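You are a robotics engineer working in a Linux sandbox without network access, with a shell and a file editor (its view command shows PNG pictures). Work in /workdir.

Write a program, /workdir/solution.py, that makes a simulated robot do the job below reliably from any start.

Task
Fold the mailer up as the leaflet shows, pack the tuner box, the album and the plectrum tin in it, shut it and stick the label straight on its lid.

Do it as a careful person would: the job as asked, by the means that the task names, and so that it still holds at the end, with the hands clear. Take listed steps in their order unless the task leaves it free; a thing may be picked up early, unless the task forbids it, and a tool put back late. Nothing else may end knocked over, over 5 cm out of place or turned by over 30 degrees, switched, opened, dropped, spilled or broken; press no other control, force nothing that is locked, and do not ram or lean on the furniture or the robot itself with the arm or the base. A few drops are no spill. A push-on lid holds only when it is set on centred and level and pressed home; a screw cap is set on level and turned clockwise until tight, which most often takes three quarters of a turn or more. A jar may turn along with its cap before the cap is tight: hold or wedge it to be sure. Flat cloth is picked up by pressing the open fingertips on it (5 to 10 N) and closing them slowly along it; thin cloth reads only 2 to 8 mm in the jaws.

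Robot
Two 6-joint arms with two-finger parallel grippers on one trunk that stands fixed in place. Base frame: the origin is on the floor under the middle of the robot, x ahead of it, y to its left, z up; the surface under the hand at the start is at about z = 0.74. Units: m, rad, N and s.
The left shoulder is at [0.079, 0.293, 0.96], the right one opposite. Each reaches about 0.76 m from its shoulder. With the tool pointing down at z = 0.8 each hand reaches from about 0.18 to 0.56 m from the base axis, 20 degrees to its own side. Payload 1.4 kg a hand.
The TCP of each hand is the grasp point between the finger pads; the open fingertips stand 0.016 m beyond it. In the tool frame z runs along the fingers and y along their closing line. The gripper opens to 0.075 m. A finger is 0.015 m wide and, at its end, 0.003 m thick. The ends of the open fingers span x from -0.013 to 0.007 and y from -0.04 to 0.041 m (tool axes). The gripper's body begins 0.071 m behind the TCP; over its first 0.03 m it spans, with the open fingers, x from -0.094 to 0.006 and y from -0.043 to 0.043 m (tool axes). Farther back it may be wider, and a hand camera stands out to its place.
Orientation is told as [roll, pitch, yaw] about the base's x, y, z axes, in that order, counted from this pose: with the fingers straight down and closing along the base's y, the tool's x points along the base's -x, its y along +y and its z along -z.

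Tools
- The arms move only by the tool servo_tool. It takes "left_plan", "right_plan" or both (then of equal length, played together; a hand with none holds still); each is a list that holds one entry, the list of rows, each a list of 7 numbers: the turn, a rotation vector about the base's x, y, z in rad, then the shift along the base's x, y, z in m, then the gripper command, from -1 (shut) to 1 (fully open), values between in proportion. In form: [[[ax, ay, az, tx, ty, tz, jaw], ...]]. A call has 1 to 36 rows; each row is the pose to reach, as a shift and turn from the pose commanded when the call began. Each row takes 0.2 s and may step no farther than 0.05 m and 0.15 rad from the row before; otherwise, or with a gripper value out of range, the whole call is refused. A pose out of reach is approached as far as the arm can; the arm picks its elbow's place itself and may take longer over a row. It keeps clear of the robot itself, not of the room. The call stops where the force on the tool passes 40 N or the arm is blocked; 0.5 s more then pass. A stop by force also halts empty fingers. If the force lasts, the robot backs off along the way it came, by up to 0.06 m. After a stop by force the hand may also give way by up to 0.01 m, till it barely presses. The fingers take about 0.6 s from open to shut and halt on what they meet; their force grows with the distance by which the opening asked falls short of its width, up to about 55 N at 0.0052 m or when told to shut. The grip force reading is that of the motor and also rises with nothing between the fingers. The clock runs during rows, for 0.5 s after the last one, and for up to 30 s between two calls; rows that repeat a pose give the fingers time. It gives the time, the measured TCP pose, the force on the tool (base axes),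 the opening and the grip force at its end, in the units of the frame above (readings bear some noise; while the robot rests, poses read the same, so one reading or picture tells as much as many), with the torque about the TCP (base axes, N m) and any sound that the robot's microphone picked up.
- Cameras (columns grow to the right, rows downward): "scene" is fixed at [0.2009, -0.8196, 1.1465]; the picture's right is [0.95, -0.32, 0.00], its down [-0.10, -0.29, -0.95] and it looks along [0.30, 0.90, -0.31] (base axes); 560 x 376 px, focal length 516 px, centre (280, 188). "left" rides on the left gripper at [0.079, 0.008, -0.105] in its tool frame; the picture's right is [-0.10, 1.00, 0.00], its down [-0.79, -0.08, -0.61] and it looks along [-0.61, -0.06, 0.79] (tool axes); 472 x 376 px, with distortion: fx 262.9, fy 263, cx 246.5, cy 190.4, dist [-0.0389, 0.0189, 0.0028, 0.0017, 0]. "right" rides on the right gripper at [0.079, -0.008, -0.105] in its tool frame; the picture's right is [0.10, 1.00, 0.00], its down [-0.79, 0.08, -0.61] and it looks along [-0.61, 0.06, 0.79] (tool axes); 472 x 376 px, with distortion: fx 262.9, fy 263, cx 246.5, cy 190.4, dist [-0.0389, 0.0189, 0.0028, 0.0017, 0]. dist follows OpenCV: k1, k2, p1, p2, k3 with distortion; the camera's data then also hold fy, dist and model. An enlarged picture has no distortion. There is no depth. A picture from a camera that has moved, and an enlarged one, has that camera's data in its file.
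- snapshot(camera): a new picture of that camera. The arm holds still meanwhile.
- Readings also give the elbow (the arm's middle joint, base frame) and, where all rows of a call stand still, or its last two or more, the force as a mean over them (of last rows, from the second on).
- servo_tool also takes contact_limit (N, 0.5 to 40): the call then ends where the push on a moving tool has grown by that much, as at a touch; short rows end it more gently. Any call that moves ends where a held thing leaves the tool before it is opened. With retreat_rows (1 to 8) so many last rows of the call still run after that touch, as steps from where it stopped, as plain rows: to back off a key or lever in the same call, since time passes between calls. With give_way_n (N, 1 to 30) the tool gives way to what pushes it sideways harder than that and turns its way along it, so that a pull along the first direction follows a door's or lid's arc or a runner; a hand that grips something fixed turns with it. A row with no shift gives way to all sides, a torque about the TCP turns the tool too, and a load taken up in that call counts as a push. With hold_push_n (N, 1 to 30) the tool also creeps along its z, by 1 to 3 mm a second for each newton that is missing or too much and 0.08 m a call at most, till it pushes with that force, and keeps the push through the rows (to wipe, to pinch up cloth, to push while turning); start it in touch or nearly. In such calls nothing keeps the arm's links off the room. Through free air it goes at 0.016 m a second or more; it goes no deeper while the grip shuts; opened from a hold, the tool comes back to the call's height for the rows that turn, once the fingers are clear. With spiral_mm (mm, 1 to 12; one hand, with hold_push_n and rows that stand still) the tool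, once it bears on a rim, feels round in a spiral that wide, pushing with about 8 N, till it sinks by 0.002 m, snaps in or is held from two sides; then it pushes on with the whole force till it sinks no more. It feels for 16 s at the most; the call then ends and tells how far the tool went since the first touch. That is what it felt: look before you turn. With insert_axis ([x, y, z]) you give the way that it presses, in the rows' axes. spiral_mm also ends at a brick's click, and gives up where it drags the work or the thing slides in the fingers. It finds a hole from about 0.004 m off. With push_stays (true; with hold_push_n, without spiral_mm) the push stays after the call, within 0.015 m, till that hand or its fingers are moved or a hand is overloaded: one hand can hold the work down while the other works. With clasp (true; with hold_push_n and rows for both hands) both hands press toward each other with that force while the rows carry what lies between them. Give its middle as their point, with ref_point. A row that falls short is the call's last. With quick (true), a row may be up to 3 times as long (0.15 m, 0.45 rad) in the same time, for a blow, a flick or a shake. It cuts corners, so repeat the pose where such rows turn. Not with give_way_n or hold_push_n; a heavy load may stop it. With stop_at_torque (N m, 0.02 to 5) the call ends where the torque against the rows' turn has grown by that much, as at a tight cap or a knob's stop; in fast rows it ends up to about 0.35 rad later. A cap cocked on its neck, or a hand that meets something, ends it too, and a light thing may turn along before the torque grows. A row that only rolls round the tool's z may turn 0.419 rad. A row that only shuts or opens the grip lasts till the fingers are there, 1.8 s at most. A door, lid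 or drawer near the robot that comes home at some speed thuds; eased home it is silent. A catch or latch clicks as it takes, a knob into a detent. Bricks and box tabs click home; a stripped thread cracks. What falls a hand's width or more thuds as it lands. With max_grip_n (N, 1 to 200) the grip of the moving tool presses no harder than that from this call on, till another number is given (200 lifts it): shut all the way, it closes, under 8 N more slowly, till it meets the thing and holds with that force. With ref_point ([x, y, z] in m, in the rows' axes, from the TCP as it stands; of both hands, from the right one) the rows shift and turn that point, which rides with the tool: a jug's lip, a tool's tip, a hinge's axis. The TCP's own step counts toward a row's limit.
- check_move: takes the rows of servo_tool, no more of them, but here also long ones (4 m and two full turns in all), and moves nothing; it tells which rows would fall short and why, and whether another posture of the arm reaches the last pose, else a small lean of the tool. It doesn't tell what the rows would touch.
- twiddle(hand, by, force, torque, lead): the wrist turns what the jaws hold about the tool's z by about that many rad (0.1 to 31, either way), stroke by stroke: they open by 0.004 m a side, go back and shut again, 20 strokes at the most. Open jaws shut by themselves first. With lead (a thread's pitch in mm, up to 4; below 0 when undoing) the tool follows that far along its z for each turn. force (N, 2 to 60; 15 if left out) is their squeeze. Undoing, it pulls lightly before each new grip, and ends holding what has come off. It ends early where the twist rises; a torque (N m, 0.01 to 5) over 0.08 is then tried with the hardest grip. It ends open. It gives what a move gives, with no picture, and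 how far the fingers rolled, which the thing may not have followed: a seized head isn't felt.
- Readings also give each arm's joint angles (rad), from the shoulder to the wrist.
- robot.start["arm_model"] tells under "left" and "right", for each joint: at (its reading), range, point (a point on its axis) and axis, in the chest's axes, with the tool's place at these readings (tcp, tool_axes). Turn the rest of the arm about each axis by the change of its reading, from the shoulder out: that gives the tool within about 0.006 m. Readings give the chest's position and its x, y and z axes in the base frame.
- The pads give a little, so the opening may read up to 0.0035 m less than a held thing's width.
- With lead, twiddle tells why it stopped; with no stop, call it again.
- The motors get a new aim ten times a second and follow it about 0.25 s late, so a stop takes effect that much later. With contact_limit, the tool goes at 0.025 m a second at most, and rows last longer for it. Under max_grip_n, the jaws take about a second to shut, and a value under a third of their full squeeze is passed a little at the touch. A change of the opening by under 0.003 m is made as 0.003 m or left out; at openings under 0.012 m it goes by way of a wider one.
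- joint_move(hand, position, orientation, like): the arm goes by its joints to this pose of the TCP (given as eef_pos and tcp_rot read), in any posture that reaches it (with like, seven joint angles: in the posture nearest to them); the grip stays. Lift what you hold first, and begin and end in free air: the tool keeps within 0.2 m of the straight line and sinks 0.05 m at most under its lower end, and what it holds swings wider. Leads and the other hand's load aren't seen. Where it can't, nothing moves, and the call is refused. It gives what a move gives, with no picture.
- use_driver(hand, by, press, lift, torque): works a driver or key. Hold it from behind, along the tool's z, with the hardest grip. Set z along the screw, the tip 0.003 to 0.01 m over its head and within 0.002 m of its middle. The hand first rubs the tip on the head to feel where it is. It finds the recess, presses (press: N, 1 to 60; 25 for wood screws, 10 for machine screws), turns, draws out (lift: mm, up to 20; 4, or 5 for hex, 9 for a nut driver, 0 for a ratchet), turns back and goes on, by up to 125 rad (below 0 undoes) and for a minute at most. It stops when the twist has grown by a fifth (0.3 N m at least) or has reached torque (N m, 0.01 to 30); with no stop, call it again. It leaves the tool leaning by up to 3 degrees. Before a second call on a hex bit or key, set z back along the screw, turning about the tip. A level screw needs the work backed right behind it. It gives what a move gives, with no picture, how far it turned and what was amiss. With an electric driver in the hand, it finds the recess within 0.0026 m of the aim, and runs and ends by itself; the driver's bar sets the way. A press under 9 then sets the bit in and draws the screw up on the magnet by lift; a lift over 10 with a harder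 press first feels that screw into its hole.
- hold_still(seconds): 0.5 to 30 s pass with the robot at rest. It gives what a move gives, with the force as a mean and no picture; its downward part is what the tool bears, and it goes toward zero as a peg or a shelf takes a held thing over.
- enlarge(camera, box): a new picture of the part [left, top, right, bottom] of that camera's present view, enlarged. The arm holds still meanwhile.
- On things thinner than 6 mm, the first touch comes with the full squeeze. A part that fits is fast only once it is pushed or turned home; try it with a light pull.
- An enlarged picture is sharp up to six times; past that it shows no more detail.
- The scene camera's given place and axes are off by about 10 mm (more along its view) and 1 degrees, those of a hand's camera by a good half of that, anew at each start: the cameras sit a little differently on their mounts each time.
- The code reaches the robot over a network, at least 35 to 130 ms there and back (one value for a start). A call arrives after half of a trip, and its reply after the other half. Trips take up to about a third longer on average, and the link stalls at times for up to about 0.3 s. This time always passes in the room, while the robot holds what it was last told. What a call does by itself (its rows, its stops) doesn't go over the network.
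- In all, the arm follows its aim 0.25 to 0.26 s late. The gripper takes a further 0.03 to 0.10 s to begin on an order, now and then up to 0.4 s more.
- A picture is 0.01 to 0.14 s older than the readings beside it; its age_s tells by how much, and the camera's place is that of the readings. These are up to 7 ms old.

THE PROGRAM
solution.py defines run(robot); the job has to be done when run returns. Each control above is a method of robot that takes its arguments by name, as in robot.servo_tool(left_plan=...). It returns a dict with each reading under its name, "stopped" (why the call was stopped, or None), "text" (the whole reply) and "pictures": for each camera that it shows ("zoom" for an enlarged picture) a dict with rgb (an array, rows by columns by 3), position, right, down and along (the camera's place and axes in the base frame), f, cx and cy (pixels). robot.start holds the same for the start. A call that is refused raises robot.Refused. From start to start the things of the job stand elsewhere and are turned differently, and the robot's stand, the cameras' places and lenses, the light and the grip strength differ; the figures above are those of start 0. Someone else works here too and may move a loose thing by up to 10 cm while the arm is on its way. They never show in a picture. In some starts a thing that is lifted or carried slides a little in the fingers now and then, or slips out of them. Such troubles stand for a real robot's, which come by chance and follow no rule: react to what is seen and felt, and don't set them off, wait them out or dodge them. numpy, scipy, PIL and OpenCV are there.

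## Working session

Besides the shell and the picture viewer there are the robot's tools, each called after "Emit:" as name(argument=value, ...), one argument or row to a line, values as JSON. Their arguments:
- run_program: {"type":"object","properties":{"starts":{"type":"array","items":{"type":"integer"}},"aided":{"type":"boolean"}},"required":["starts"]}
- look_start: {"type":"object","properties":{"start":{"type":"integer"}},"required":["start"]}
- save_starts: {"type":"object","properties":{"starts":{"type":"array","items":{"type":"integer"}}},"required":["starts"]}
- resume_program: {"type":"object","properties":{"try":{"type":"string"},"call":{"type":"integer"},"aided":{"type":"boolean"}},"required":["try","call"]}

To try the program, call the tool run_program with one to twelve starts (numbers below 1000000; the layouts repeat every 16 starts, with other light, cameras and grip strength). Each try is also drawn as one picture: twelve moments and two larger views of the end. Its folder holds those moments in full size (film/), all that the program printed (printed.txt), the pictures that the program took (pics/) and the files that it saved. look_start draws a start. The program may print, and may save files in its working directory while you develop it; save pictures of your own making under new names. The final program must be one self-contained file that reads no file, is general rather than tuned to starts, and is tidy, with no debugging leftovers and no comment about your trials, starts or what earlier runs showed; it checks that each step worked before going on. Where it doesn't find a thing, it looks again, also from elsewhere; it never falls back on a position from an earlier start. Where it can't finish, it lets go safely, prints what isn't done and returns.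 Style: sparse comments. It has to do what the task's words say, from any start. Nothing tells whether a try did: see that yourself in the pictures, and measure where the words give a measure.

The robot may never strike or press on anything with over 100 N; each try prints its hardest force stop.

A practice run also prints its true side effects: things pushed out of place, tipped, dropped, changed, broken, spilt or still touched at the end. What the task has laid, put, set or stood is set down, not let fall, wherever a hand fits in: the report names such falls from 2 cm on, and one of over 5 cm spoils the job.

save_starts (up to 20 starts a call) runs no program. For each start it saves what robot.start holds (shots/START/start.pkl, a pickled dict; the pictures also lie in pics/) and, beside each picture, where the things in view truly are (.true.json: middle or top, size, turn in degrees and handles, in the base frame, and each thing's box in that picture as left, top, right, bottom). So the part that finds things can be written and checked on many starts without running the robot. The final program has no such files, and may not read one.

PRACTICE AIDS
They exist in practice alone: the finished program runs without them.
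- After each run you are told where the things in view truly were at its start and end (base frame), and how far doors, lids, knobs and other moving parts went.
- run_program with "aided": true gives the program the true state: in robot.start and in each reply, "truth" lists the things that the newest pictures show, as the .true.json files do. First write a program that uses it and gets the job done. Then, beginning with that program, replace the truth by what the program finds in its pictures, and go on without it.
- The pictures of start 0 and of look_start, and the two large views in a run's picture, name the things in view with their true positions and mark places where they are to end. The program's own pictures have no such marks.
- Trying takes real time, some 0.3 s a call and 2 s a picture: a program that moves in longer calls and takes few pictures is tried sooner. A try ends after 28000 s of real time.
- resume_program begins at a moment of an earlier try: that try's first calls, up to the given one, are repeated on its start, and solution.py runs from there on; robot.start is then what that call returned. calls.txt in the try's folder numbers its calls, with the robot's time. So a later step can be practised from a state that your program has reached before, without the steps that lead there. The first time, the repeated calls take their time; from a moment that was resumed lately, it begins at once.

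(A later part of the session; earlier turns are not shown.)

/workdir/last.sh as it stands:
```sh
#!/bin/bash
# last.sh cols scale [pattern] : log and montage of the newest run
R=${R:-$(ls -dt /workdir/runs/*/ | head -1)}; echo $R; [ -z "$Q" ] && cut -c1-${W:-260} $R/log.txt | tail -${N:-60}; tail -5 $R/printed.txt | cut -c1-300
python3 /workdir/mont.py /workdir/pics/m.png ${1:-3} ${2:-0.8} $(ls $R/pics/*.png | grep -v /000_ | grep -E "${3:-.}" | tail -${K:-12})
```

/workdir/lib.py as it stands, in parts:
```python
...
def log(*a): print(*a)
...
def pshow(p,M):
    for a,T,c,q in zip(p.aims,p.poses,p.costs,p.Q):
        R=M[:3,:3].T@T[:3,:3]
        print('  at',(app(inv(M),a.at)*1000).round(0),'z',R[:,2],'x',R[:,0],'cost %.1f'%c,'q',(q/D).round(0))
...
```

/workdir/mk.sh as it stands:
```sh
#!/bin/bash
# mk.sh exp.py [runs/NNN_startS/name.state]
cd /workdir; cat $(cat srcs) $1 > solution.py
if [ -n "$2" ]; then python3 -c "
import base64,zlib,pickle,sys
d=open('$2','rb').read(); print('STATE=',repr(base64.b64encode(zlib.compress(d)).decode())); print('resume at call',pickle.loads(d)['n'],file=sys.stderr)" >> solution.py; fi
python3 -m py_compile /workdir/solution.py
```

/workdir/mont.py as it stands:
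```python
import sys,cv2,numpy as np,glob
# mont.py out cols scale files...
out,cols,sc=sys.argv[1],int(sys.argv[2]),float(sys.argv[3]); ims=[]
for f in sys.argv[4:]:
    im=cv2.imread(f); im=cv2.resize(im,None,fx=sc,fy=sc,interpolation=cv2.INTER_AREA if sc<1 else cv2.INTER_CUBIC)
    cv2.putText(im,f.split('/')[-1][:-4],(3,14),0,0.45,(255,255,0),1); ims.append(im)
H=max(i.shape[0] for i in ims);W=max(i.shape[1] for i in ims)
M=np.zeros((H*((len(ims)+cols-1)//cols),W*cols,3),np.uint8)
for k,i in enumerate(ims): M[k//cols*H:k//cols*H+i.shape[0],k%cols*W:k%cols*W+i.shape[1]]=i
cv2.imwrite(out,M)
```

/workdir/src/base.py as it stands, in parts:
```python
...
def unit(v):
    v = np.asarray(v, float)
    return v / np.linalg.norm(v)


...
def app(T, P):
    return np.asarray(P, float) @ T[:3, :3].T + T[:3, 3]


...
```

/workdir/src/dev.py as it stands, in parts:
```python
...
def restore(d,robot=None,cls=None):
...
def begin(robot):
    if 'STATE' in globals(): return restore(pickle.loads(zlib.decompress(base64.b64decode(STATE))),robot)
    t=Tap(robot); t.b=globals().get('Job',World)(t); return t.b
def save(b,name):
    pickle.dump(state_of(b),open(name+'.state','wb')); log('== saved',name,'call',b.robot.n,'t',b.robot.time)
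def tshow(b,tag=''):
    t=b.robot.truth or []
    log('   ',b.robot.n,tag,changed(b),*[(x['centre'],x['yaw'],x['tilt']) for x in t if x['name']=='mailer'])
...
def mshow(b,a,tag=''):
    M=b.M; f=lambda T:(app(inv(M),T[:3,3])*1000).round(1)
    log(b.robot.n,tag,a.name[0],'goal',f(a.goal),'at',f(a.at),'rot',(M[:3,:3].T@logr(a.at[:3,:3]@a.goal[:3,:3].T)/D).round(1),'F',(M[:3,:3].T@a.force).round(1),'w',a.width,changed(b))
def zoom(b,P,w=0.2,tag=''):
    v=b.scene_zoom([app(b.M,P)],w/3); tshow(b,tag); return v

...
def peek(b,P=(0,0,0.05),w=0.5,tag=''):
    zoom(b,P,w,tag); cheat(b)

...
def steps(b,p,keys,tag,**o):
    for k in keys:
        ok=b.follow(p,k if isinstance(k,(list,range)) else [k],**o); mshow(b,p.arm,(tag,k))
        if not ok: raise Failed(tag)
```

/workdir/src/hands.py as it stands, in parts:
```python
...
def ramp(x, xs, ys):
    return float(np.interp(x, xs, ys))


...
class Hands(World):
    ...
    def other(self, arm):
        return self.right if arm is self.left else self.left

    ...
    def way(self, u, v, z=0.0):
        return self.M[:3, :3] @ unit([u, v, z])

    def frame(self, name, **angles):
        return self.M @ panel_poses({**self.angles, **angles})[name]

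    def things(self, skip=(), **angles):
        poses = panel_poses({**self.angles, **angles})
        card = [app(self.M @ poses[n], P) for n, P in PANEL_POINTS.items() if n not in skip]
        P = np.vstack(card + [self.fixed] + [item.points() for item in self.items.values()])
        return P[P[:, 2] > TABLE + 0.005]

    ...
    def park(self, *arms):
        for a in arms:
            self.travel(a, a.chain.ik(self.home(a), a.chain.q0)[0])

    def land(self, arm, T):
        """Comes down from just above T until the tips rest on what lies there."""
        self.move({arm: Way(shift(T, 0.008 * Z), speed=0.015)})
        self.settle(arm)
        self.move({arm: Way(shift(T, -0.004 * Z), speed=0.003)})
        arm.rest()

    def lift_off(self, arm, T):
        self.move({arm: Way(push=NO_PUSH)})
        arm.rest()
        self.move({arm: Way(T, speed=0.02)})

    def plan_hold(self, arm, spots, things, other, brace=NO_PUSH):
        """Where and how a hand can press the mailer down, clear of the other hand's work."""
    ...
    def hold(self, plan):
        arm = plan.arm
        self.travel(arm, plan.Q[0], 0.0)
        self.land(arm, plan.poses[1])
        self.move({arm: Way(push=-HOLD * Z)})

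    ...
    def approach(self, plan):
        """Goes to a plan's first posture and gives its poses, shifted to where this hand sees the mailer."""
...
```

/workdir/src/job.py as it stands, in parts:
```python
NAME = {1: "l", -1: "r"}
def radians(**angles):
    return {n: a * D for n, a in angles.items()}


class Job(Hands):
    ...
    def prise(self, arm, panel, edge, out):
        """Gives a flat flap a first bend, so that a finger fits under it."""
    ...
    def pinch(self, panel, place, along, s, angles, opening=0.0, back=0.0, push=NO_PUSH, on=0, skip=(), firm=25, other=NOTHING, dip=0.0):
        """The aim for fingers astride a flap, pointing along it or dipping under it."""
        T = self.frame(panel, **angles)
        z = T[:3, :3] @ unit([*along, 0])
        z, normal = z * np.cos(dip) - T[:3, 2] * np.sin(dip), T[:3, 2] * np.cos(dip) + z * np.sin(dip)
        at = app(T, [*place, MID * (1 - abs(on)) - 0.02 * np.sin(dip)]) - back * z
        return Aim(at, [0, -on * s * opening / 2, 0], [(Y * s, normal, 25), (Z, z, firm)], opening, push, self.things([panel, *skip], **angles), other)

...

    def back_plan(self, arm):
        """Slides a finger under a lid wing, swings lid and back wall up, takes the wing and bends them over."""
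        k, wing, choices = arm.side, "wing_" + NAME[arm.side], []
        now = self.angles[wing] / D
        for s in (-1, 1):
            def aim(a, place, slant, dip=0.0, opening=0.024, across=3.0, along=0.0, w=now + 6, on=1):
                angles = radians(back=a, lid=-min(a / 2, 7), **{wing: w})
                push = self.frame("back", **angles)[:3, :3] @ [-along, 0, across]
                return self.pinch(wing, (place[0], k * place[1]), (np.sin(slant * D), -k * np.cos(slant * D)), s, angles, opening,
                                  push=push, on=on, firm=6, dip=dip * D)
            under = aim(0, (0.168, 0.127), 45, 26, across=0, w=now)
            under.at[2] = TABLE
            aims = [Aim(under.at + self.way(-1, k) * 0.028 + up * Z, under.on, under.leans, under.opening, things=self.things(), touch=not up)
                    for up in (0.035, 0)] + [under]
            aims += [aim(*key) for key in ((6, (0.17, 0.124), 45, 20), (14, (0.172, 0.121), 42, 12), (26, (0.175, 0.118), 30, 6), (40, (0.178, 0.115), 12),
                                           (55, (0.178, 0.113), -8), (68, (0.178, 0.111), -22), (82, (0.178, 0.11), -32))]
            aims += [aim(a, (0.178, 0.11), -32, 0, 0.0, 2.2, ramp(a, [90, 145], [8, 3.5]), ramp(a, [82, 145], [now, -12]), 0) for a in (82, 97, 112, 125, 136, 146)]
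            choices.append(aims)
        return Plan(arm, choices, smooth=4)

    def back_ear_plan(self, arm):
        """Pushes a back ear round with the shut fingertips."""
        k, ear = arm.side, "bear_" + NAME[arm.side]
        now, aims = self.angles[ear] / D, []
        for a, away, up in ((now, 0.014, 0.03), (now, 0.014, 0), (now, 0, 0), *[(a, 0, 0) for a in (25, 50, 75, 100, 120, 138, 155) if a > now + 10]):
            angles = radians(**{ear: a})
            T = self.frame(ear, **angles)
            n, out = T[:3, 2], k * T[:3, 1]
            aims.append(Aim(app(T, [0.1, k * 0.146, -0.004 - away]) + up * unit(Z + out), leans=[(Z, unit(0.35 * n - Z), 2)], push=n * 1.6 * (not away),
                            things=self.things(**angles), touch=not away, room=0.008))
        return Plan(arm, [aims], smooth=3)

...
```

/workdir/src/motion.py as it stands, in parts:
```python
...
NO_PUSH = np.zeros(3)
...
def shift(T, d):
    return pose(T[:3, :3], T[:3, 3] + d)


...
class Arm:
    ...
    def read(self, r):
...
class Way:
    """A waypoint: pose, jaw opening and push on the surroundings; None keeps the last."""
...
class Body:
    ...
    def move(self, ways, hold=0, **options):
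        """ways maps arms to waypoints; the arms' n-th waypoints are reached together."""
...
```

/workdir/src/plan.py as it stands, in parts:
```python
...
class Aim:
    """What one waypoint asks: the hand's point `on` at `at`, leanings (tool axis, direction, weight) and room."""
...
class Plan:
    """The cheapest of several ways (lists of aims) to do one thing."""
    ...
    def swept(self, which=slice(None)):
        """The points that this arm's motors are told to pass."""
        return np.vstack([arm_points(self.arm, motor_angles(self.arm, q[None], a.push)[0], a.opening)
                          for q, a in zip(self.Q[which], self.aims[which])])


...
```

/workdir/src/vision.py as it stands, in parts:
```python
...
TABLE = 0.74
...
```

View /workdir/pics/m.png

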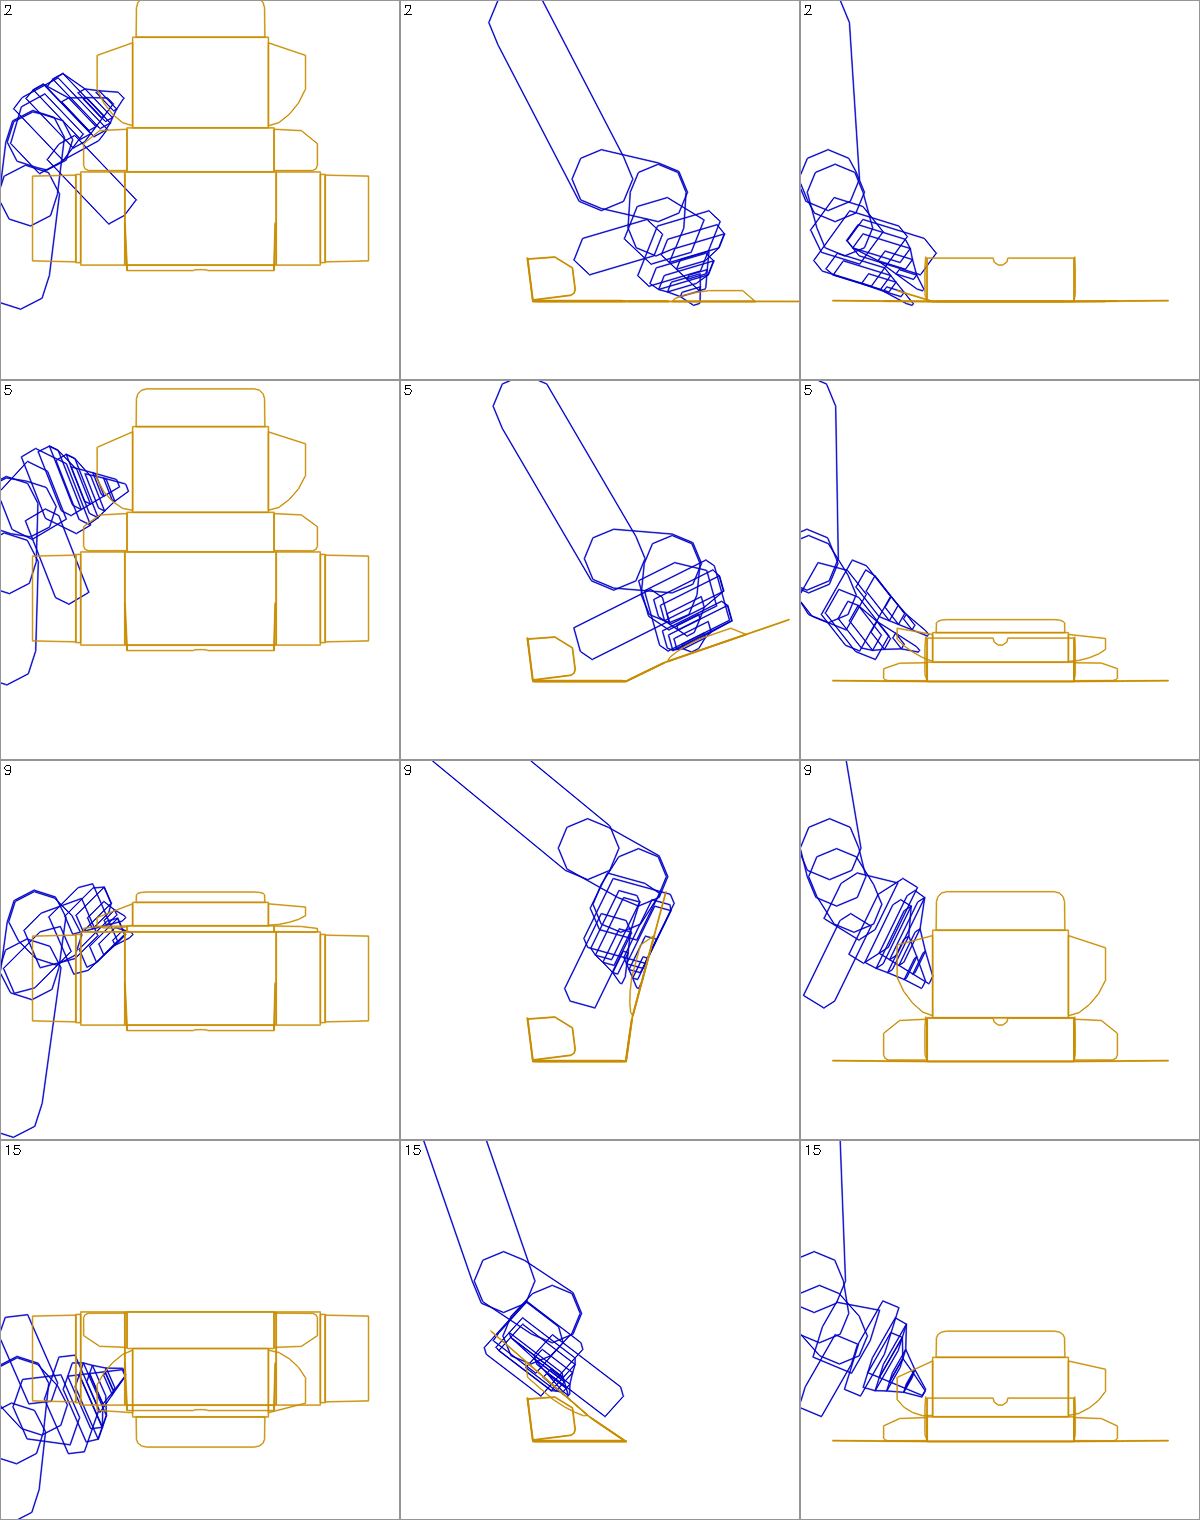

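```bash
cd /workdir && python3 - <<'E'
s=open('src/job.py').read()
s=s.replace("for a in (25, 50, 75, 100, 120, 138, 155) if","for a in (15, 30, 50, 75, 100, 120, 138, 155) if")
s=s.replace("""            aims.append(Aim(app(T, [0.1, k * 0.146, -0.004 - away]) + up * unit(Z + out), leans=[(Z, unit(0.35 * n - Z), 2)], push=n * 1.6 * (not away),
""","""            leans = [(Z, unit(0.15 * n - Z - self.way(0, k) * ramp(a, [15, 100], [0.9, 0.2])), 5), (X, self.way(-1, 0), ramp(a, [15, 75], [3, 0.3]))]
            aims.append(Aim(app(T, [0.1, k * 0.146, -0.005 - away]) + up * unit(Z + out), leans=leans, push=n * 1.6 * (not away),
""")
open('src/job.py','w').write(s)
E
cat > t1.py <<'E'
from lib import *
b=restore(pickle.load(open('runs/035_start3/fears.state','rb'))); L,R=b.left,b.right
b.angles.update(back=85*D,wing_l=0)
for a in (L,R):
    e=b.back_ear_plan(a); pshow(e,b.M)
E
python3 t1.py
cat > exp/e26.py <<'E'
def run(robot):
    b=begin(robot); L,R=b.left,b.right
    b.park(R)
    b.prise(L,'wing_l',(0.2,0.15),(0,1)); peek(b,(0.1,0.05,0.02),0.5); save(b,'wing')
    p=b.back_plan(L)
    th=np.vstack([b.things(back=a*D) for a in (0,45,70,90)])
    h=b.plan_hold(R,[(0,-0.02),(0,-0.05)],th,p.swept(slice(0,11)),b.way(1,0)*2); log(np.round(p.costs),h.cost)
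    P=b.approach(p); b.hold(h); save(b,'held')
    b.land(L,P[1]); mshow(b,L,'land')
    T=P[2].copy(); T[2,3]=L.at[2,3]-0.001
    b.move({L:Way(T,speed=0.005)}); mshow(b,L,'in'); zoom(b,(0.17,0.13,0.01),0.2)
    steps(b,p,[3,4,5,[6,7],[8,9]],'lift',speed=0.008); peek(b); assert b.angles['back']>1
    steps(b,p,[10],'grasp'); b.move({L:Way()},hold=3)
    b.lift_off(R,h.poses[0]); b.park(R); peek(b); save(b,'up')
    steps(b,p,[11,12,13,14,15],'over',speed=0.008); peek(b,(0,0,0.05),0.5)
    b.robot.hold_still(seconds=10); tshow(b)
    steps(b,p,[[14,13,12],11],'back',speed=0.01)
    b.move({L:Way(opening=0.035,push=NO_PUSH)},hold=3); b.move({L:Way(shift(L.goal,-0.07*L.goal[:3,2]))}); peek(b); save(b,'back'); assert b.angles['back']>1.2
    for a in (L,R):
        k=a.side; p=b.back_ear_plan(a); o=b.other(a); b.park(a)
        h=b.plan_hold(o,[(0.0,-k*0.05),(0.0,-k*0.08)],b.things(),p.swept(),b.way(0,k)*1); log(np.round(p.costs),h.cost,h.choice)
        b.approach(p); b.hold(h); n=len(p.Q)
        steps(b,p,[1,2,range(3,n-4),range(n-4,n)],'ear',speed=0.008); peek(b,(0.05,k*0.05,0.03),0.4)
        b.robot.hold_still(seconds=3); tshow(b)
        steps(b,p,[range(n-2,n-6,-1)],'off',loaded=False); b.move({a:Way(shift(a.goal,-0.06*a.goal[:3,2]))}); b.lift_off(o,h.poses[0]); b.park(o,a); peek(b); save(b,'bear%d'%k)
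E
./mk.sh exp/e26.py runs/035_start3/fears.state; cat runs/035_start3/calls.txt | head -3
```

```text
  at [ 89. 167.  54.] z [-0.04 -0.67 -0.74] x [-1.    0.01  0.04] cost 0.2 q [ 4. 50. 84. 49. 48. -1.]
  at [ 90. 146.  33.] z [-0.05 -0.67 -0.74] x [-1.    0.04  0.03] cost 0.1 q [ 7. 53. 85. 44. 48.  1.]
  at [ 76. 146.  34.] z [-0.05 -0.67 -0.74] x [-1.    0.02  0.05] cost 0.1 q [ 7. 50. 89. 42. 48.  2.]
  at [ 65. 146.  35.] z [-0.03 -0.67 -0.74] x [-1.   -0.02  0.06] cost 0.2 q [ 7. 47. 95. 38. 48.  5.]
  at [ 55. 144.  36.] z [ 0.   -0.64 -0.77] x [-0.99 -0.1   0.08] cost 0.4 q [  8.  43. 102.  33.  51.  12.]
  at [ 42. 136.  37.] z [ 0.06 -0.59 -0.8 ] x [-0.96 -0.24  0.1 ] cost 0.6 q [ 10.  37. 111.  24.  54.  24.]
  at [ 32. 122.  38.] z [ 0.2  -0.56 -0.81] x [-0.91 -0.41  0.06] cost 1.7 q [ 12.  30. 125.   7.  58.  39.]
  at [ 28. 104.  38.] z [ 0.52 -0.29 -0.8 ] x [-0.85 -0.19 -0.49] cost 7.6 q [ 29.  18. 140. -15.  88.  32.]
  at [31. 90. 38.] z [ 0.55 -0.28 -0.79] x [-0.83 -0.06 -0.56] cost 6.6 q [ 33.  19. 139. -16.  91.  27.]
  at [37. 79. 38.] z [ 0.59 -0.29 -0.75] x [-0.77  0.08 -0.63] cost 7.6 q [ 36.  20. 139. -21.  93.  19.]
  at [46. 71. 37.] z [ 0.58 -0.26 -0.77] x [-0.52  0.61 -0.6 ] cost 6.2 q [ 42.  23. 133. -15.  98. -10.]
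  at [  89. -167.   54.] z [ 0.01  0.53 -0.85] x [-1.   -0.08 -0.06] cost 1.9 q [  3.  35. 105.  34.  58.   4.]
  at [  89. -146.   33.] z [-0.1   0.35 -0.93] x [-0.98 -0.2   0.03] cost 4.7 q [11. 43. 94. 44. 69.  4.]
  at [  75. -146.   34.] z [-0.2   0.34 -0.92] x [-0.97 -0.21  0.13] cost 7.7 q [11. 46. 90. 51. 68.  3.]
  at [  65. -146.   35.] z [-0.02  0.6  -0.8 ] x [-0.95 -0.27 -0.18] cost 2.7 q [  6.  35. 112.  26.  54.  -6.]
  at [  55. -144.   36.] z [ 0.04  0.62 -0.78] x [-0.98 -0.15 -0.16] cost 1.0 q [  5.  32. 120.  18.  53.   2.]
  at [  42. -136.   37.] z [ 0.08  0.66 -0.74] x [-0.99 -0.04 -0.15] cost 1.2 q [  5.  29. 127.   9.  50.  10.]
  at [  32. -122.   38.] z [ 0.19  0.68 -0.71] x [-0.98  0.12 -0.15] cost 3.7 q [  7.  25. 138.  -8.  51.  24.]
  at [  28. -104.   38.] z [ 0.51  0.32 -0.8 ] x [-0.72 -0.34 -0.6 ] cost 6.8 q [ 33.  13. 146. -16.  93.  10.]
  at [ 31. -90.  38.] z [ 0.55  0.3  -0.78] x [-0.82  0.05 -0.56] cost 7.2 q [ 33.  14. 147. -20.  95.  33.]
  at [ 37. -79.  38.] z [ 0.59  0.29 -0.75] x [-0.74 -0.18 -0.65] cost 7.1 q [ 37.  17. 144. -21. 101.  21.]
  at [ 46. -71.  37.] z [ 0.66  0.27 -0.7 ] x [-0.75  0.1  -0.66] cost 8.9 q [ 38.  19. 146. -29. 104.  37.]
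1 0.1 s snapshot
2 2.3 s servo_tool
3 4.5 s servo_toolresume at call 122
```

Emit:
resume_program(
  try="035_start3",
  call=122,
  aided=true,
)

```text
start 3: the program crashed; ended at 293 s after 39 calls; force stops 0; side effects: none; picture: runs/037_start3/film.png
truly, at the start (base frame, m): mailer middle [0.364, -0.008, 0.741], turned -90.0 degrees; tuner box middle [0.432, 0.293, 0.749], turned 22.0 degrees; mailer inside top [0.368, -0.008, 0.743], turned -90.0 degrees; album middle [0.573, 0.24, 0.748], turned 86.0 degrees; plectrum tin middle [0.256, 0.31, 0.748], turned -111.0 degrees; label middle [0.484, -0.266, 0.815], turned -97.0 degrees; mailer front wall middle [0.266, -0.007, 0.741], turned to 0.0 degrees (shut 90.0, open 0.0); mailer right front ear middle [0.266, -0.142, 0.741], turned to -0.0 degrees (shut 90.0, open 0.0); mailer left inner wall middle [0.365, 0.201, 0.741], turned to 0.0 degrees (shut 90.0, open 0.0); mailer right outer wall middle [0.362, -0.148, 0.741], turned to 0.0 degrees (shut 90.0, open 0.0); mailer left wall top middle [0.365, 0.167, 0.741], turned to 0.0 degrees (shut 90.0, open 0.0); mailer right wall top middle [0.362, -0.183, 0.741], turned to 0.0 degrees (shut 90.0, open 0.0); mailer left outer wall middle [0.365, 0.132, 0.741], turned to 0.0 degrees (shut 90.0, open 0.0); mailer left front ear middle [0.268, 0.128, 0.741], turned to -0.0 degrees (shut 90.0, open 0.0); mailer right inner wall middle [0.362, -0.217, 0.741], turned to 0.0 degrees (shut 90.0, open 0.0); mailer back wall middle [0.462, -0.009, 0.741], turned to -0.0 degrees (shut 90.0, open 0.0)
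truly, at the end (base frame, m): mailer middle [0.347, -0.022, 0.741], turned -90.0 degrees; tuner box middle [0.432, 0.293, 0.749], turned 22.0 degrees; mailer inside top [0.351, -0.022, 0.743], turned -90.0 degrees; album middle [0.573, 0.24, 0.748], turned 86.0 degrees; plectrum tin middle [0.256, 0.31, 0.748], turned -111.0 degrees; label middle [0.484, -0.266, 0.815], turned -97.0 degrees; mailer left lid wing middle [0.545, 0.097, 0.742], turned to 0.9 degrees (shut 90.0, open 0.0); mailer lid middle [0.542, -0.024, 0.742], turned to 0.0 degrees (shut 90.0, open 0.0); mailer left back ear middle [0.445, 0.112, 0.742], turned to 0.5 degrees (shut 90.0, open 0.0); mailer back wall middle [0.446, -0.023, 0.741], turned to -0.0 degrees (shut 90.0, open 0.0); mailer tuck flap middle [0.635, -0.025, 0.742], turned to 0.2 degrees (shut 90.0, open 0.0); mailer left outer wall middle [0.349, 0.118, 0.742], turned to 0.0 degrees (shut 90.0, open 0.0); mailer left wall top middle [0.349, 0.153, 0.742], turned to 0.0 degrees (shut 90.0, open 0.0); mailer right inner wall middle [0.346, -0.231, 0.743], turned to 0.1 degrees (shut 90.0, open 0.0); mailer right lid wing middle [0.542, -0.144, 0.742], turned to 0.6 degrees (shut 90.0, open 0.0); mailer left front ear middle [0.308, 0.085, 0.775], turned to 86.9 degrees (shut 90.0, open 0.0)
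truly, parts that move: mailer front wall turns from 90 (shut) to 0 (open) degrees: 0 at the start, 0 to 85.6 on the way, 82.8 at the end; mailer right front ear turns from 90 (shut) to 0 (open) degrees: -0 at the start, -1 to 154.5 on the way, 88.4 at the end; mailer left inner wall turns from 90 (shut) to 0 (open) degrees: 0 at the start, -0.1 to 0.1 on the way, 0.1 at the end; mailer right outer wall turns from 90 (shut) to 0 (open) degrees: 0 at the start, 0 to 0.7 on the way, 0.5 at the end; mailer left wall top turns from 90 (shut) to 0 (open) degrees: 0 at the start, -0.1 to 0 on the way, 0 at the end; mailer right wall top turns from 90 (shut) to 0 (open) degrees: 0 at the start, 0 to 0.3 on the way, 0.3 at the end; mailer left outer wall turns from 90 (shut) to 0 (open) degrees: 0 at the start, 0 to 0.7 on the way, 0 at the end; mailer left front ear turns from 90 (shut) to 0 (open) degrees: -0 at the start, -0.9 to 152.9 on the way, 86.9 at the end
Traceback (most recent call last):
  File "solution.py", line 1320, in run
    b.prise(L,'wing_l',(0.2,0.15),(0,1)); peek(b,(0.1,0.05,0.02),0.5); save(b,'wing')
    ~~~~~~~^^^^^^^^^^^^^^^^^^^^^^^^^^^^^
  File "solution.py", line 1110, in prise
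    raise Failed("a flap could not be lifted")
<run_path>.Failed: a flap could not be lifted
```

```bash
cd /workdir && N=90 W=230 K=9 ./last.sh 3 0.8 zoom | grep -v travel
```

```text
/workdir/runs/037_start3/
   sight left 0.76 [-0.5  2.6 -0.8]
130 down l goal [199.1 120.   -2.2] at [202.3 116.7   0.9] rot [-0.5 -0.9 -0.4] F [ 1.4  3.6 18.6] w 0.0745 {'fear_l': 87.3}
131 shut l goal [199.1 120.   -2.2] at [201.8 115.9   0.8] rot [-0.6 -0.8 -0.2] F [-1.1  1.7 19.8] w 0.068 {}
132 roll l goal [202.1 106.7  25. ] at [200.1  87.8  13.6] rot [-2.   0.7 -2.4] F [-1.2 -1.3 19.2] w 0.023 {}
   sight left 0.79 [-1.6  2.8 -0.8]
144 down l goal [199.3 121.2  -0.9] at [200.9 118.1   0.8] rot [-0.2 -0.7 -0.4] F [ 2.5  2.5 20.3] w 0.0742 {}
145 shut l goal [199.3 121.2  -0.9] at [200.4 116.6   0.8] rot [-0.8 -0.4 -0.2] F [ 0.   2.2 19.2] w 0.0648 {}
146 roll l goal [200.7 107.9  23.9] at [199.2  90.7  14.7] rot [-1.6  0.5 -2.2] F [-0.9 -0.2 19.1] w 0.0263 {}
   sight left 0.73 [-6.   3.1  1.6]
157 down l goal [194.5 118.7   1.2] at [194.4 117.5   0.7] rot [-0.2 -0.3 -0.2] F [-0.4  3.  16.6] w 0.0742 {}
158 shut l goal [194.5 118.7   1.2] at [194.5 115.5   0.8] rot [-0.7 -0.2 -0.1] F [ 0.2  2.1 19.8] w 0.0673 {'wing_l': 1.2}
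159 roll l goal [194.8 106.4  24.8] at [192.2  82.9   5.6] rot [-3.4  1.3 -2.7] F [ 0.7 -1.6 16.6] w 0.0 {'bear_r': 1.0}
    b.prise(L,'wing_l',(0.2,0.15),(0,1)); peek(b,(0.1,0.05,0.02),0.5); save(b,'wing')
    ~~~~~~~^^^^^^^^^^^^^^^^^^^^^^^^^^^^^
  File "solution.py", line 1110, in prise
    raise Failed("a flap could not be lifted")
<run_path>.Failed: a flap could not be lifted
```

View /workdir/pics/m.png

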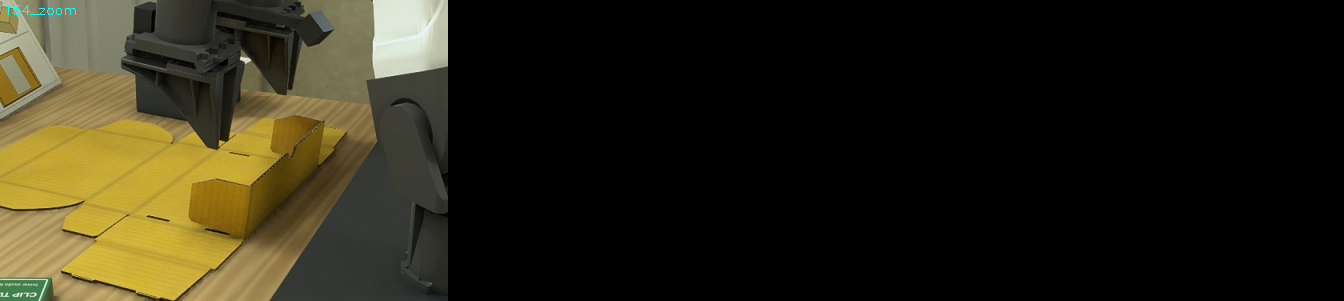

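```bash
cd /workdir && grep -E "^1(29|3[0-3]|4[3-7]|5[6-9]) " runs/037_start3/trace.txt | cut -c1-250; grep -E "shut|roll|down" runs/035_start3/log.txt | cut -c1-200 | head -40; ls runs/037_start3 runs/037_start3/film; python3 -c "
import json;print(open('/workdir/runs/037_start3/calls.txt').read()[-600:])"
```

```text
129 l goal [199.2 119.5  -3.4] at [199.1 120.   -2.2] cmd [209.7 127.2 -13.3] push [0. 0. 0.] F [0.1 0.1 1. ] w 0.0749 q [23.  64.5 56.9 44.1 93.3 17.9] {'bear_l': 0.9, 'fear_l': 87.3}
130 l goal [199.1 120.   -2.2] at [202.3 116.7   0.9] cmd [142.6 128.7 -77.4] push [  0.   -2.5 -20. ] F [ 1.4  3.6 18.6] w 0.0745 q [23.  64.4 56.5 43.9 92.7 17.9] {'bear_l': 0.9, 'fear_l': 87.3}
131 l goal [199.1 120.   -2.2] at [201.8 115.9   0.8] cmd [142.6 128.7 -77.4] push [  0.   -2.5 -20. ] F [-1.1  1.7 19.8] w 0.068 q [23.1 64.4 56.5 43.9 92.6 18.2] {'bear_l': 0.8, 'fear_l': 87.2}
132 l goal [202.1 106.7  25. ] at [200.1  87.8  13.6] cmd [144.7  91.  -91.3] push [  0.   -2.5 -20. ] F [-1.2 -1.3 19.2] w 0.023 q [ 40.9  71.1  52.8  40.8 139.4  12.8] {'bear_l': 0.8, 'fear_l': 87.2}
133 l goal [202.1 106.7  25. ] at [198.4 108.1  28. ] cmd [213.3  99.9  23.7] push [0. 0. 0.] F [-1.8 -1.9  4.1] w 0.0742 q [ 40.6  71.1  52.8  43.4 145.   11.1] {'bear_l': 0.8, 'fear_l': 87.2}
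143 l goal [198.1 119.6  -3.4] at [199.3 121.2  -0.9] cmd [208.3 126.5 -13.3] push [0. 0. 0.] F [ 0.6 -0.1  1. ] w 0.0745 q [22.8 64.1 57.2 44.  93.1 17.9] {'bear_l': 0.8, 'fear_l': 87.1}
144 l goal [199.3 121.2  -0.9] at [200.9 118.1   0.8] cmd [143.  129.7 -76. ] push [  0.   -2.5 -20. ] F [ 2.5  2.5 20.3] w 0.0742 q [23.  64.2 56.8 44.  92.8 17.9] {'bear_l': 0.8, 'fear_l': 87.1}
145 l goal [199.3 121.2  -0.9] at [200.4 116.6   0.8] cmd [143.  129.7 -76. ] push [  0.   -2.5 -20. ] F [ 0.   2.2 19.2] w 0.0648 q [22.9 64.3 56.7 44.1 92.2 18.2] {'bear_l': 0.8, 'fear_l': 87.1}
146 l goal [200.7 107.9  23.9] at [199.2  90.7  14.7] cmd [142.1  92.7 -93. ] push [  0.   -2.5 -20. ] F [-0.9 -0.2 19.1] w 0.0263 q [ 40.8  70.7  53.7  40.6 139.9  12.8] {'bear_l': 0.8, 'fear_l': 87.1}
147 l goal [200.7 107.9  23.9] at [197.1 110.1  27.8] cmd [210.9 101.9  21.2] push [0. 0. 0.] F [-2.9  0.4  5.1] w 0.0742 q [ 40.5  70.6  53.9  42.9 145.2  11.1] {'wing_l': 0.8, 'bear_l': 0.8, 'fear_l': 87.1}
156 l goal [193.7 119.6  -0.9] at [194.5 118.7   1.2] cmd [199.3 112.3 -10.5] push [0. 0. 0.] F [-0.2  0.5  0.7] w 0.0745 q [23.2 62.7 59.6 43.  92.9 18.2] {'wing_l': 0.8, 'fear_l': 87.0}
157 l goal [194.5 118.7   1.2] at [194.4 117.5   0.7] cmd [139.  127.5 -72.8] push [  0.   -2.5 -20. ] F [-0.4  3.  16.6] w 0.0742 q [23.3 63.  59.3 43.2 92.8 18.3] {'wing_l': 0.8, 'fear_l': 87.0}
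158 l goal [194.5 118.7   1.2] at [194.5 115.5   0.8] cmd [139.  127.5 -72.8] push [  0.   -2.5 -20. ] F [ 0.2  2.1 19.8] w 0.0673 q [23.3 63.1 58.9 43.4 92.4 18.6] {'wing_l': 1.2, 'fear_l': 87.0}
159 l goal [194.8 106.4  24.8] at [192.2  82.9   5.6] cmd [142.   87.8 -87.1] push [  0.   -2.5 -20. ] F [ 0.7 -1.6 16.6] w 0.0 q [ 41.5  70.2  55.7  39.2 138.   13.7] {'wing_l': 0.8, 'bear_r': 1.0, 'fear_l': 87.0}
106 ('down', 1) l goal [-72.4 144.6  38.7] at [-76.8 146.9  35. ] rot [0.5 1.2 0.2] F [-0.6  1.3  0.5] w 0.0346 {'fear_l': -0.9, 'front': 84.7, 'fear_r': -1.0}
110 ('down', 1) r goal [ -72.4 -147.    35.4] at [ -76.8 -147.5   31.9] rot [-0.3  1.3 -0.9] F [-0.1  0.7  1.7] w 0.0349 {'fear_r': -1.0, 'fear_l': -0.9, 'front': 84.7}
114 ('roll', range(3, 10)) l goal [-52.6  67.2  40.5] at [-56.6  64.4  36.7] rot [-0.4  0.6  1.6] F [ 1.2 -3.9 -0.3] w 0.0022 {'fear_r': 4.2, 'fear_l': 151.7, 'front': 84.8, 'outer_r': 0.5, 'bear_r': 
117 ('roll', range(3, 10)) r goal [-52.7 -69.5  37.2] at [-57.4 -72.3  34.3] rot [-1.1  0.7 -1.3] F [0.3 2.6 2.5] w 0.0022 {'fear_r': 153.7, 'fear_l': 88.3, 'front': 83.5, 'outer_l': 0.7, 'outer_r': 0
133 down l goal [ 90.6 135.3  -3.6] at [ 93.  132.9  -2.3] rot [-0.1 -0.9 -0.6] F [-0.3  3.  17. ] w 0.0745 {'bear_l': 0.9, 'outer_l': 0.5, 'wing_l': 0.7, 'fear_l': 87.3, 'front': 82.8}
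134 shut l goal [ 90.6 135.3  -3.6] at [ 92.9 131.   -2.5] rot [-0.7 -0.9 -0.4] F [-0.8  2.1 19.7] w 0.068 {'bear_l': 0.8, 'wing_l': 0.7, 'fear_l': 87.2, 'front': 82.8}
135 roll l goal [ 93.2 121.8  21.7] at [ 93.  118.8  23.1] rot [ 0.1  0.3 -0.5] F [-1.9  2.9 21.5] w 0.059 {'bear_l': 52.1, 'wing_l': 0.7, 'fear_l': 87.1, 'front': 82.8}
147 down l goal [ -2.7 206.1  -0.4] at [  1.8 206.   -2.3] rot [ 0.2 -1.6 -0.2] F [-3.4  1.4 17.4] w 0.0749 {'fear_l': 87.1, 'bear_l': 22.3, 'wing_l': 0.7, 'front': 82.8}
148 shut l goal [ -2.7 206.1  -0.4] at [  2.  205.9  -2.4] rot [ 0.2 -1.6 -0.2] F [-2.3  1.7 18.8] w 0.0677 {'top_l': 0.6, 'fear_l': 87.0, 'bear_l': 22.3, 'wing_l': 0.7, 'front': 82.8}
149 roll l goal [  1.8 197.   21.4] at [  2.5 194.9  20. ] rot [ 0.  -0.1 -0.4] F [-2.   3.  19.3] w 0.0616 {'inner_l': 43.8, 'top_l': 4.6, 'fear_l': 87.0, 'bear_l': 22.3, 'front': 82.8, 'wing_l': 0.7
162 down r goal [  90.8 -135.1    4.7] at [  91.8 -130.5    6.9] rot [ 0.9 -0.   0.2] F [ 0.8 -2.6 17.3] w 0.0749 {'bear_r': 0.6, 'wing_r': 0.7, 'fear_r': 87.9, 'front': 82.8}
163 shut r goal [  90.8 -135.1    4.7] at [  91.6 -127.8    6.5] rot [1.7 0.1 0.3] F [-0.2 -2.3 18.8] w 0.0677 {'bear_r': 0.5, 'wing_r': 0.7, 'fear_r': 87.9, 'front': 82.8}
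164 roll r goal [  92.1 -119.    28.9] at [  93.9 -104.3   18.7] rot [ 2.9 -1.   0.2] F [ 0.9 -2.4 16.8] w 0.031 {'bear_r': 3.4, 'wing_r': 0.7, 'fear_r': 87.9, 'front': 82.8}
176 down r goal [  89.5 -135.     4.4] at [  90.6 -131.2    7. ] rot [ 0.6 -0.1 -0.1] F [ 0.3 -2.9 18.9] w 0.0749 {'bear_r': 3.4, 'wing_r': 0.6, 'fear_r': 87.9, 'front': 82.8}
177 shut r goal [  89.5 -135.     4.4] at [  90.6 -127.2    6.4] rot [ 1.8 -0.   0. ] F [ 0.6 -2.7 21.1] w 0.0652 {'bear_r': 3.3, 'wing_r': 0.6, 'fear_r': 87.9, 'front': 82.8}
178 roll r goal [  91.1 -118.8   28. ] at [  93.6 -117.4   28.3] rot [ 0.1 -0.7 -0.1] F [-0.5 -3.  21.1] w 0.058 {'bear_r': 47.0, 'wing_r': 0.6, 'fear_r': 87.8, 'front': 82.8}
189 down r goal [  -4.8 -208.9    1.6] at [  -2.2 -206.6    2.6] rot [ 0.1 -0.3 -0.7] F [ 0.7 -2.1 17.6] w 0.0749 {'top_r': 0.8, 'fear_r': 87.8, 'bear_r': 16.2, 'front': 82.8, 'wing_r': 0.6, 'inner_l'
190 shut r goal [  -4.8 -208.9    1.6] at [  -2.4 -203.8    2.3] rot [ 1.1 -0.1 -0.7] F [-0.4 -1.  18.1] w 0.067 {'top_r': 0.8, 'fear_r': 87.8, 'bear_r': 16.2, 'front': 82.8, 'wing_r': 0.6, 'inner_l':
191 roll r goal [  -2.4 -195.2   24.9] at [  -1.2 -195.    25. ] rot [-0.2 -0.2  0.1] F [-1.6 -4.3 20.9] w 0.0616 {'inner_r': 42.8, 'top_r': 4.2, 'fear_r': 87.8, 'bear_r': 16.2, 'front': 82.8, 'wing_r
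runs/037_start3:
calls.txt
film
film.png
log.txt
pics
printed.txt
shot0127.pkl
shot0138.pkl
shot0152.pkl
solution.py
trace.txt

runs/037_start3/film:
00_165s.png
01_175s.png
02_184s.png
03_196s.png
04_208s.png
05_220s.png
06_220s.png
07_238s.png
08_251s.png
09_265s.png
10_285s.png
11_293s.png
_tool
136 247.8 s servo_tool
137 248.6 s servo_tool
138 248.7 s snapshot
139 250.1 s servo_tool
140 251.0 s servo_tool
141 251.8 s servo_tool
142 252.6 s servo_tool
143 254.0 s servo_tool
144 256.2 s servo_tool
145 262.5 s servo_tool
146 265.5 s servo_tool
147 267.5 s servo_tool
148 268.5 s servo_tool
149 271.2 s servo_tool
150 272.0 s servo_tool
151 272.8 s servo_tool
152 272.9 s snapshot
153 274.0 s servo_tool
154 274.8 s servo_tool
155 275.6 s servo_tool
156 277.0 s servo_tool
157 279.2 s servo_tool
158 285.4 s servo_tool
159 289.8 s servo_tool
160 291.9 s servo_tool
161 293.0 s servo_tool
```

```bash
cd /workdir && python3 - <<'E'
s=open('src/job.py').read()
a=s.index('    def back_plan'); b=s.index('    def back_ear_plan')
new='''    def slip_under(self, under):
        """The aims that bring a fingertip down on the table and along it to where `under` has it."""
        under.at[2] = TABLE
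        back = -0.028 * unit(under.leans[1][1] * [1, 1, 0])
        return [Aim(under.at + back + up * Z, under.on, under.leans, under.opening, things=self.things(), touch=not up) for up in (0.035, 0)] + [under]

    def side_grip(self, panel, k, s, angles, place, slant, opening, force=(0, 0), dip=0, on=0):
        """The aim for fingers astride a flap of the back wall or lid; force is (along the back wall, across it)."""
        push = self.frame("back", **angles)[:3, :3] @ [-force[0], 0, force[1]]
        along = (np.sin(slant * D), -k * np.cos(slant * D))
        return self.pinch(panel, (place[0], k * place[1]), along, s, angles, opening, push=push, on=on, firm=6 if opening else 20, dip=dip * D)

    def back_start_plan(self, arm):
        """Takes a back ear and lifts the back wall by it, so that a finger fits under the lid."""
        k, ear, choices = arm.side, "bear_" + NAME[arm.side], []
        for s in (-1, 1):
            aims = self.slip_under(self.side_grip(ear, k, s, {}, (0.105, 0.143), 10, 0.024, dip=45 - self.angles[ear] / D, on=1))
            aims += [self.side_grip(ear, k, s, radians(back=a, **{ear: 45}), (0.108, 0.126), 10, opening, (0, across))
                     for a, opening, across in ((0, 0.016, 0), (0, 0.0, 0), (10, 0.0, 5.5), (24, 0.0, 6), (38, 0.0, 6), (14, 0.0, 0))]
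            choices.append(aims)
        return Plan(arm, choices, smooth=4)

    def back_plan(self, arm):
        """Slides a finger under a lid wing, swings lid and back wall up, takes the wing and bends them over."""
        k, wing, choices = arm.side, "wing_" + NAME[arm.side], []
        now = self.angles["back"] / D
        for s in (-1, 1):
            def aim(a, place, slant, dip=0, opening=0.024, force=(0, 3), bent=8, on=1):
                return self.side_grip(wing, k, s, radians(back=a, lid=-min((a - now) / 2, 7), **{wing: bent}), place, slant, opening, force, dip, on)
            aims = self.slip_under(aim(now, (0.168, 0.125), 45, 38, force=(0, 0), bent=0))
            aims += [aim(*key) for key in ((now + 3, (0.17, 0.124), 45, 30), (now + 10, (0.172, 0.121), 42, 20), (32, (0.175, 0.118), 30, 10), (44, (0.178, 0.115), 12, 3),
                                           (56, (0.178, 0.113), -8), (68, (0.178, 0.111), -22), (82, (0.178, 0.11), -32))]
            aims += [aim(a, (0.178, 0.11), -32, 0, 0.0, (ramp(a, [90, 145], [8, 3.5]), 2.2), ramp(a, [82, 145], [5, -12]), 0) for a in (82, 97, 112, 125, 136, 146)]
            choices.append(aims)
        return Plan(arm, choices, smooth=4)

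'''
s=s[:a]+new+s[b:]
open('src/job.py','w').write(s)
E
cat > t1.py <<'E'
from lib import *
b=restore(pickle.load(open('runs/035_start3/fears.state','rb'))); L,R=b.left,b.right
b.angles['bear_l']=17*D
p=b.back_start_plan(L); pshow(p,b.M)
b.angles['back']=12*D
p=b.back_plan(L); pshow(p,b.M)
E
python3 t1.py
python3 - <<'E'
s=open('/workdir/exp/e26.py').read()
a=s.index("    b.prise("); b=s.index("    b.land(L,P[1])")
s=s[:a]+'''    b.prise(L,'bear_l',(0.09,0.167),(0,1)); peek(b,(0.1,0.05,0.02),0.5); save(b,'ear')
    q=b.back_start_plan(L); b.angles['back']=12*D; p=b.back_plan(L); b.angles['back']=0
    th=np.vstack([b.things(back=a*D) for a in (0,45,70,90)])
    h=b.plan_hold(R,[(0.01,-0.02),(0.0,-0.05)],th,np.vstack([q.swept(),p.swept(slice(0,11))]),b.way(1,0)*2); log(np.round(p.costs),h.cost)
    P=b.approach(q); b.hold(h); save(b,'held')
    b.land(L,P[1]); mshow(b,L,'land')
    T=P[2].copy(); T[2,3]=L.at[2,3]-0.001
    b.move({L:Way(T,speed=0.005)}); mshow(b,L,'in'); zoom(b,(0.1,0.13,0.01),0.2)
    steps(b,q,[3,4],'grasp'); b.move({L:Way()},hold=2)
    steps(b,q,[5,6,7],'start',speed=0.005); zoom(b,(0.1,0.1,0.03),0.4); steps(b,q,[8],'start')
    b.move({L:Way(opening=0.024,push=NO_PUSH)},hold=2); b.move({L:Way(shift(L.goal,-0.06*L.goal[:3,2]))}); peek(b); save(b,'started')
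    p=b.back_plan(L); P=b.approach(p)
'''+s[b:]
open('/workdir/exp/e26.py','w').write(s)
E
./mk.sh exp/e26.py runs/035_start3/fears.state
```

```text
  at [ 99. 172.  35.] z [ 0.18 -0.69 -0.7 ] x [-0.98 -0.19 -0.07] cost 0.0 q [  3.  43. 102.  22.  46.  13.]
  at [ 99. 172.  -0.] z [ 0.17 -0.69 -0.7 ] x [-0.98 -0.18 -0.06] cost 0.0 q [  3.  49. 102.  17.  46.  12.]
  at [105. 145.  -0.] z [ 0.17 -0.69 -0.7 ] x [-0.98 -0.17 -0.06] cost 0.0 q [  7.  49. 100.  15.  47.  17.]
  at [108. 120.  16.] z [ 0.18 -0.7  -0.7 ] x [-0.98 -0.13 -0.13] cost 0.0 q [  9.  47. 102.  12.  47.  17.]
  at [108. 120.  16.] z [ 0.2  -0.69 -0.69] x [-0.98 -0.14 -0.14] cost 0.3 q [ 10.  47. 103.   9.  48.  18.]
  at [105. 120.  23.] z [ 0.3  -0.7  -0.65] x [-0.95 -0.13 -0.3 ] cost 0.1 q [ 10.  42. 114.  -4.  48.  17.]
  at [ 98. 120.  32.] z [ 0.43 -0.7  -0.57] x [-0.86 -0.11 -0.51] cost 0.1 q [ 10.  37. 126. -24.  49.  15.]
  at [ 90. 120.  39.] z [ 0.5 -0.7 -0.5] x [-0.75 -0.07 -0.66] cost 3.1 q [ 11.  34. 135. -38.  50.  11.]
  at [103. 120.  26.] z [ 0.38 -0.69 -0.61] x [-0.91 -0.15 -0.39] cost 0.9 q [ 10.  39. 120. -15.  49.  18.]
  at [147. 143.  35.] z [ 0.65 -0.58 -0.49] x [-0.72 -0.69 -0.13] cost 0.1 q [  7.  42. 127. -44.  56.  59.]
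  at [147. 143.  -0.] z [ 0.62 -0.6  -0.51] x [-0.74 -0.66 -0.11] cost 0.4 q [  6.  50. 124. -45.  54.  58.]
  at [169. 125.  -0.] z [ 0.63 -0.59 -0.51] x [-0.73 -0.67 -0.12] cost 1.3 q [  9.  52. 119. -43.  57.  59.]
  at [169. 125.  20.] z [ 0.64 -0.62 -0.45] x [-0.75 -0.63 -0.21] cost 0.6 q [  9.  49. 121. -47.  55.  56.]
  at [167. 122.  33.] z [ 0.55 -0.77 -0.31] x [-0.83 -0.5  -0.25] cost 2.1 q [  6.  53. 117. -52.  40.  52.]
  at [162. 118.  52.] z [ 0.35 -0.92 -0.18] x [-0.88 -0.26 -0.4 ] cost 3.0 q [  4.  56. 108. -46.  23.  39.]
  at [151. 115.  74.] z [ 0.17 -0.98 -0.12] x [-0.79 -0.07 -0.6 ] cost 1.0 q [  4.  53. 103. -29.  12.  16.]
  at [133. 113.  91.] z [ 0.12 -0.98 -0.15] x [-0.67  0.04 -0.75] cost 2.4 q [  5.  46. 104.  -7.  11. -12.]
  at [113. 111. 103.] z [ 0.07 -0.98 -0.2 ] x [-0.5   0.14 -0.86] cost 2.4 q [  6.  41. 105.  12.  13. -38.]
  at [ 88. 110. 111.] z [ 0.02 -0.9  -0.43] x [-0.3   0.41 -0.86] cost 0.7 q [ 10.  31. 107.  29.  26. -59.]
  at [ 87. 110. 111.] z [-0.03 -0.86 -0.52] x [-0.26  0.5  -0.82] cost 1.3 q [ 11.  35.  98.  40.  31. -66.]
  at [ 59. 110. 113.] z [ 0.02 -0.85 -0.53] x [-0.01  0.53 -0.85] cost 0.0 q [ 12.  24. 114.  28.  33. -74.]
  at [ 31. 110. 107.] z [ 0.09 -0.85 -0.52] x [ 0.25  0.53 -0.81] cost 0.0 q [ 13.  15. 131.  12.  35. -81.]
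  at [  9. 110.  97.] z [ 0.16 -0.84 -0.51] x [ 0.45  0.52 -0.72] cost 0.0 q [ 15.   9. 145.  -5.  37. -86.]
  at [ -8. 110.  84.] z [ 0.2  -0.84 -0.5 ] x [ 0.6   0.51 -0.61] cost 1.1 q [ 16.   9. 155. -20.  38. -92.]
  at [-21. 110.  71.] z [ 0.21 -0.85 -0.49] x [ 0.72  0.47 -0.51] cost 9.7 q [ 17.  13. 161. -32.  38. -99.]resume at call 122
```

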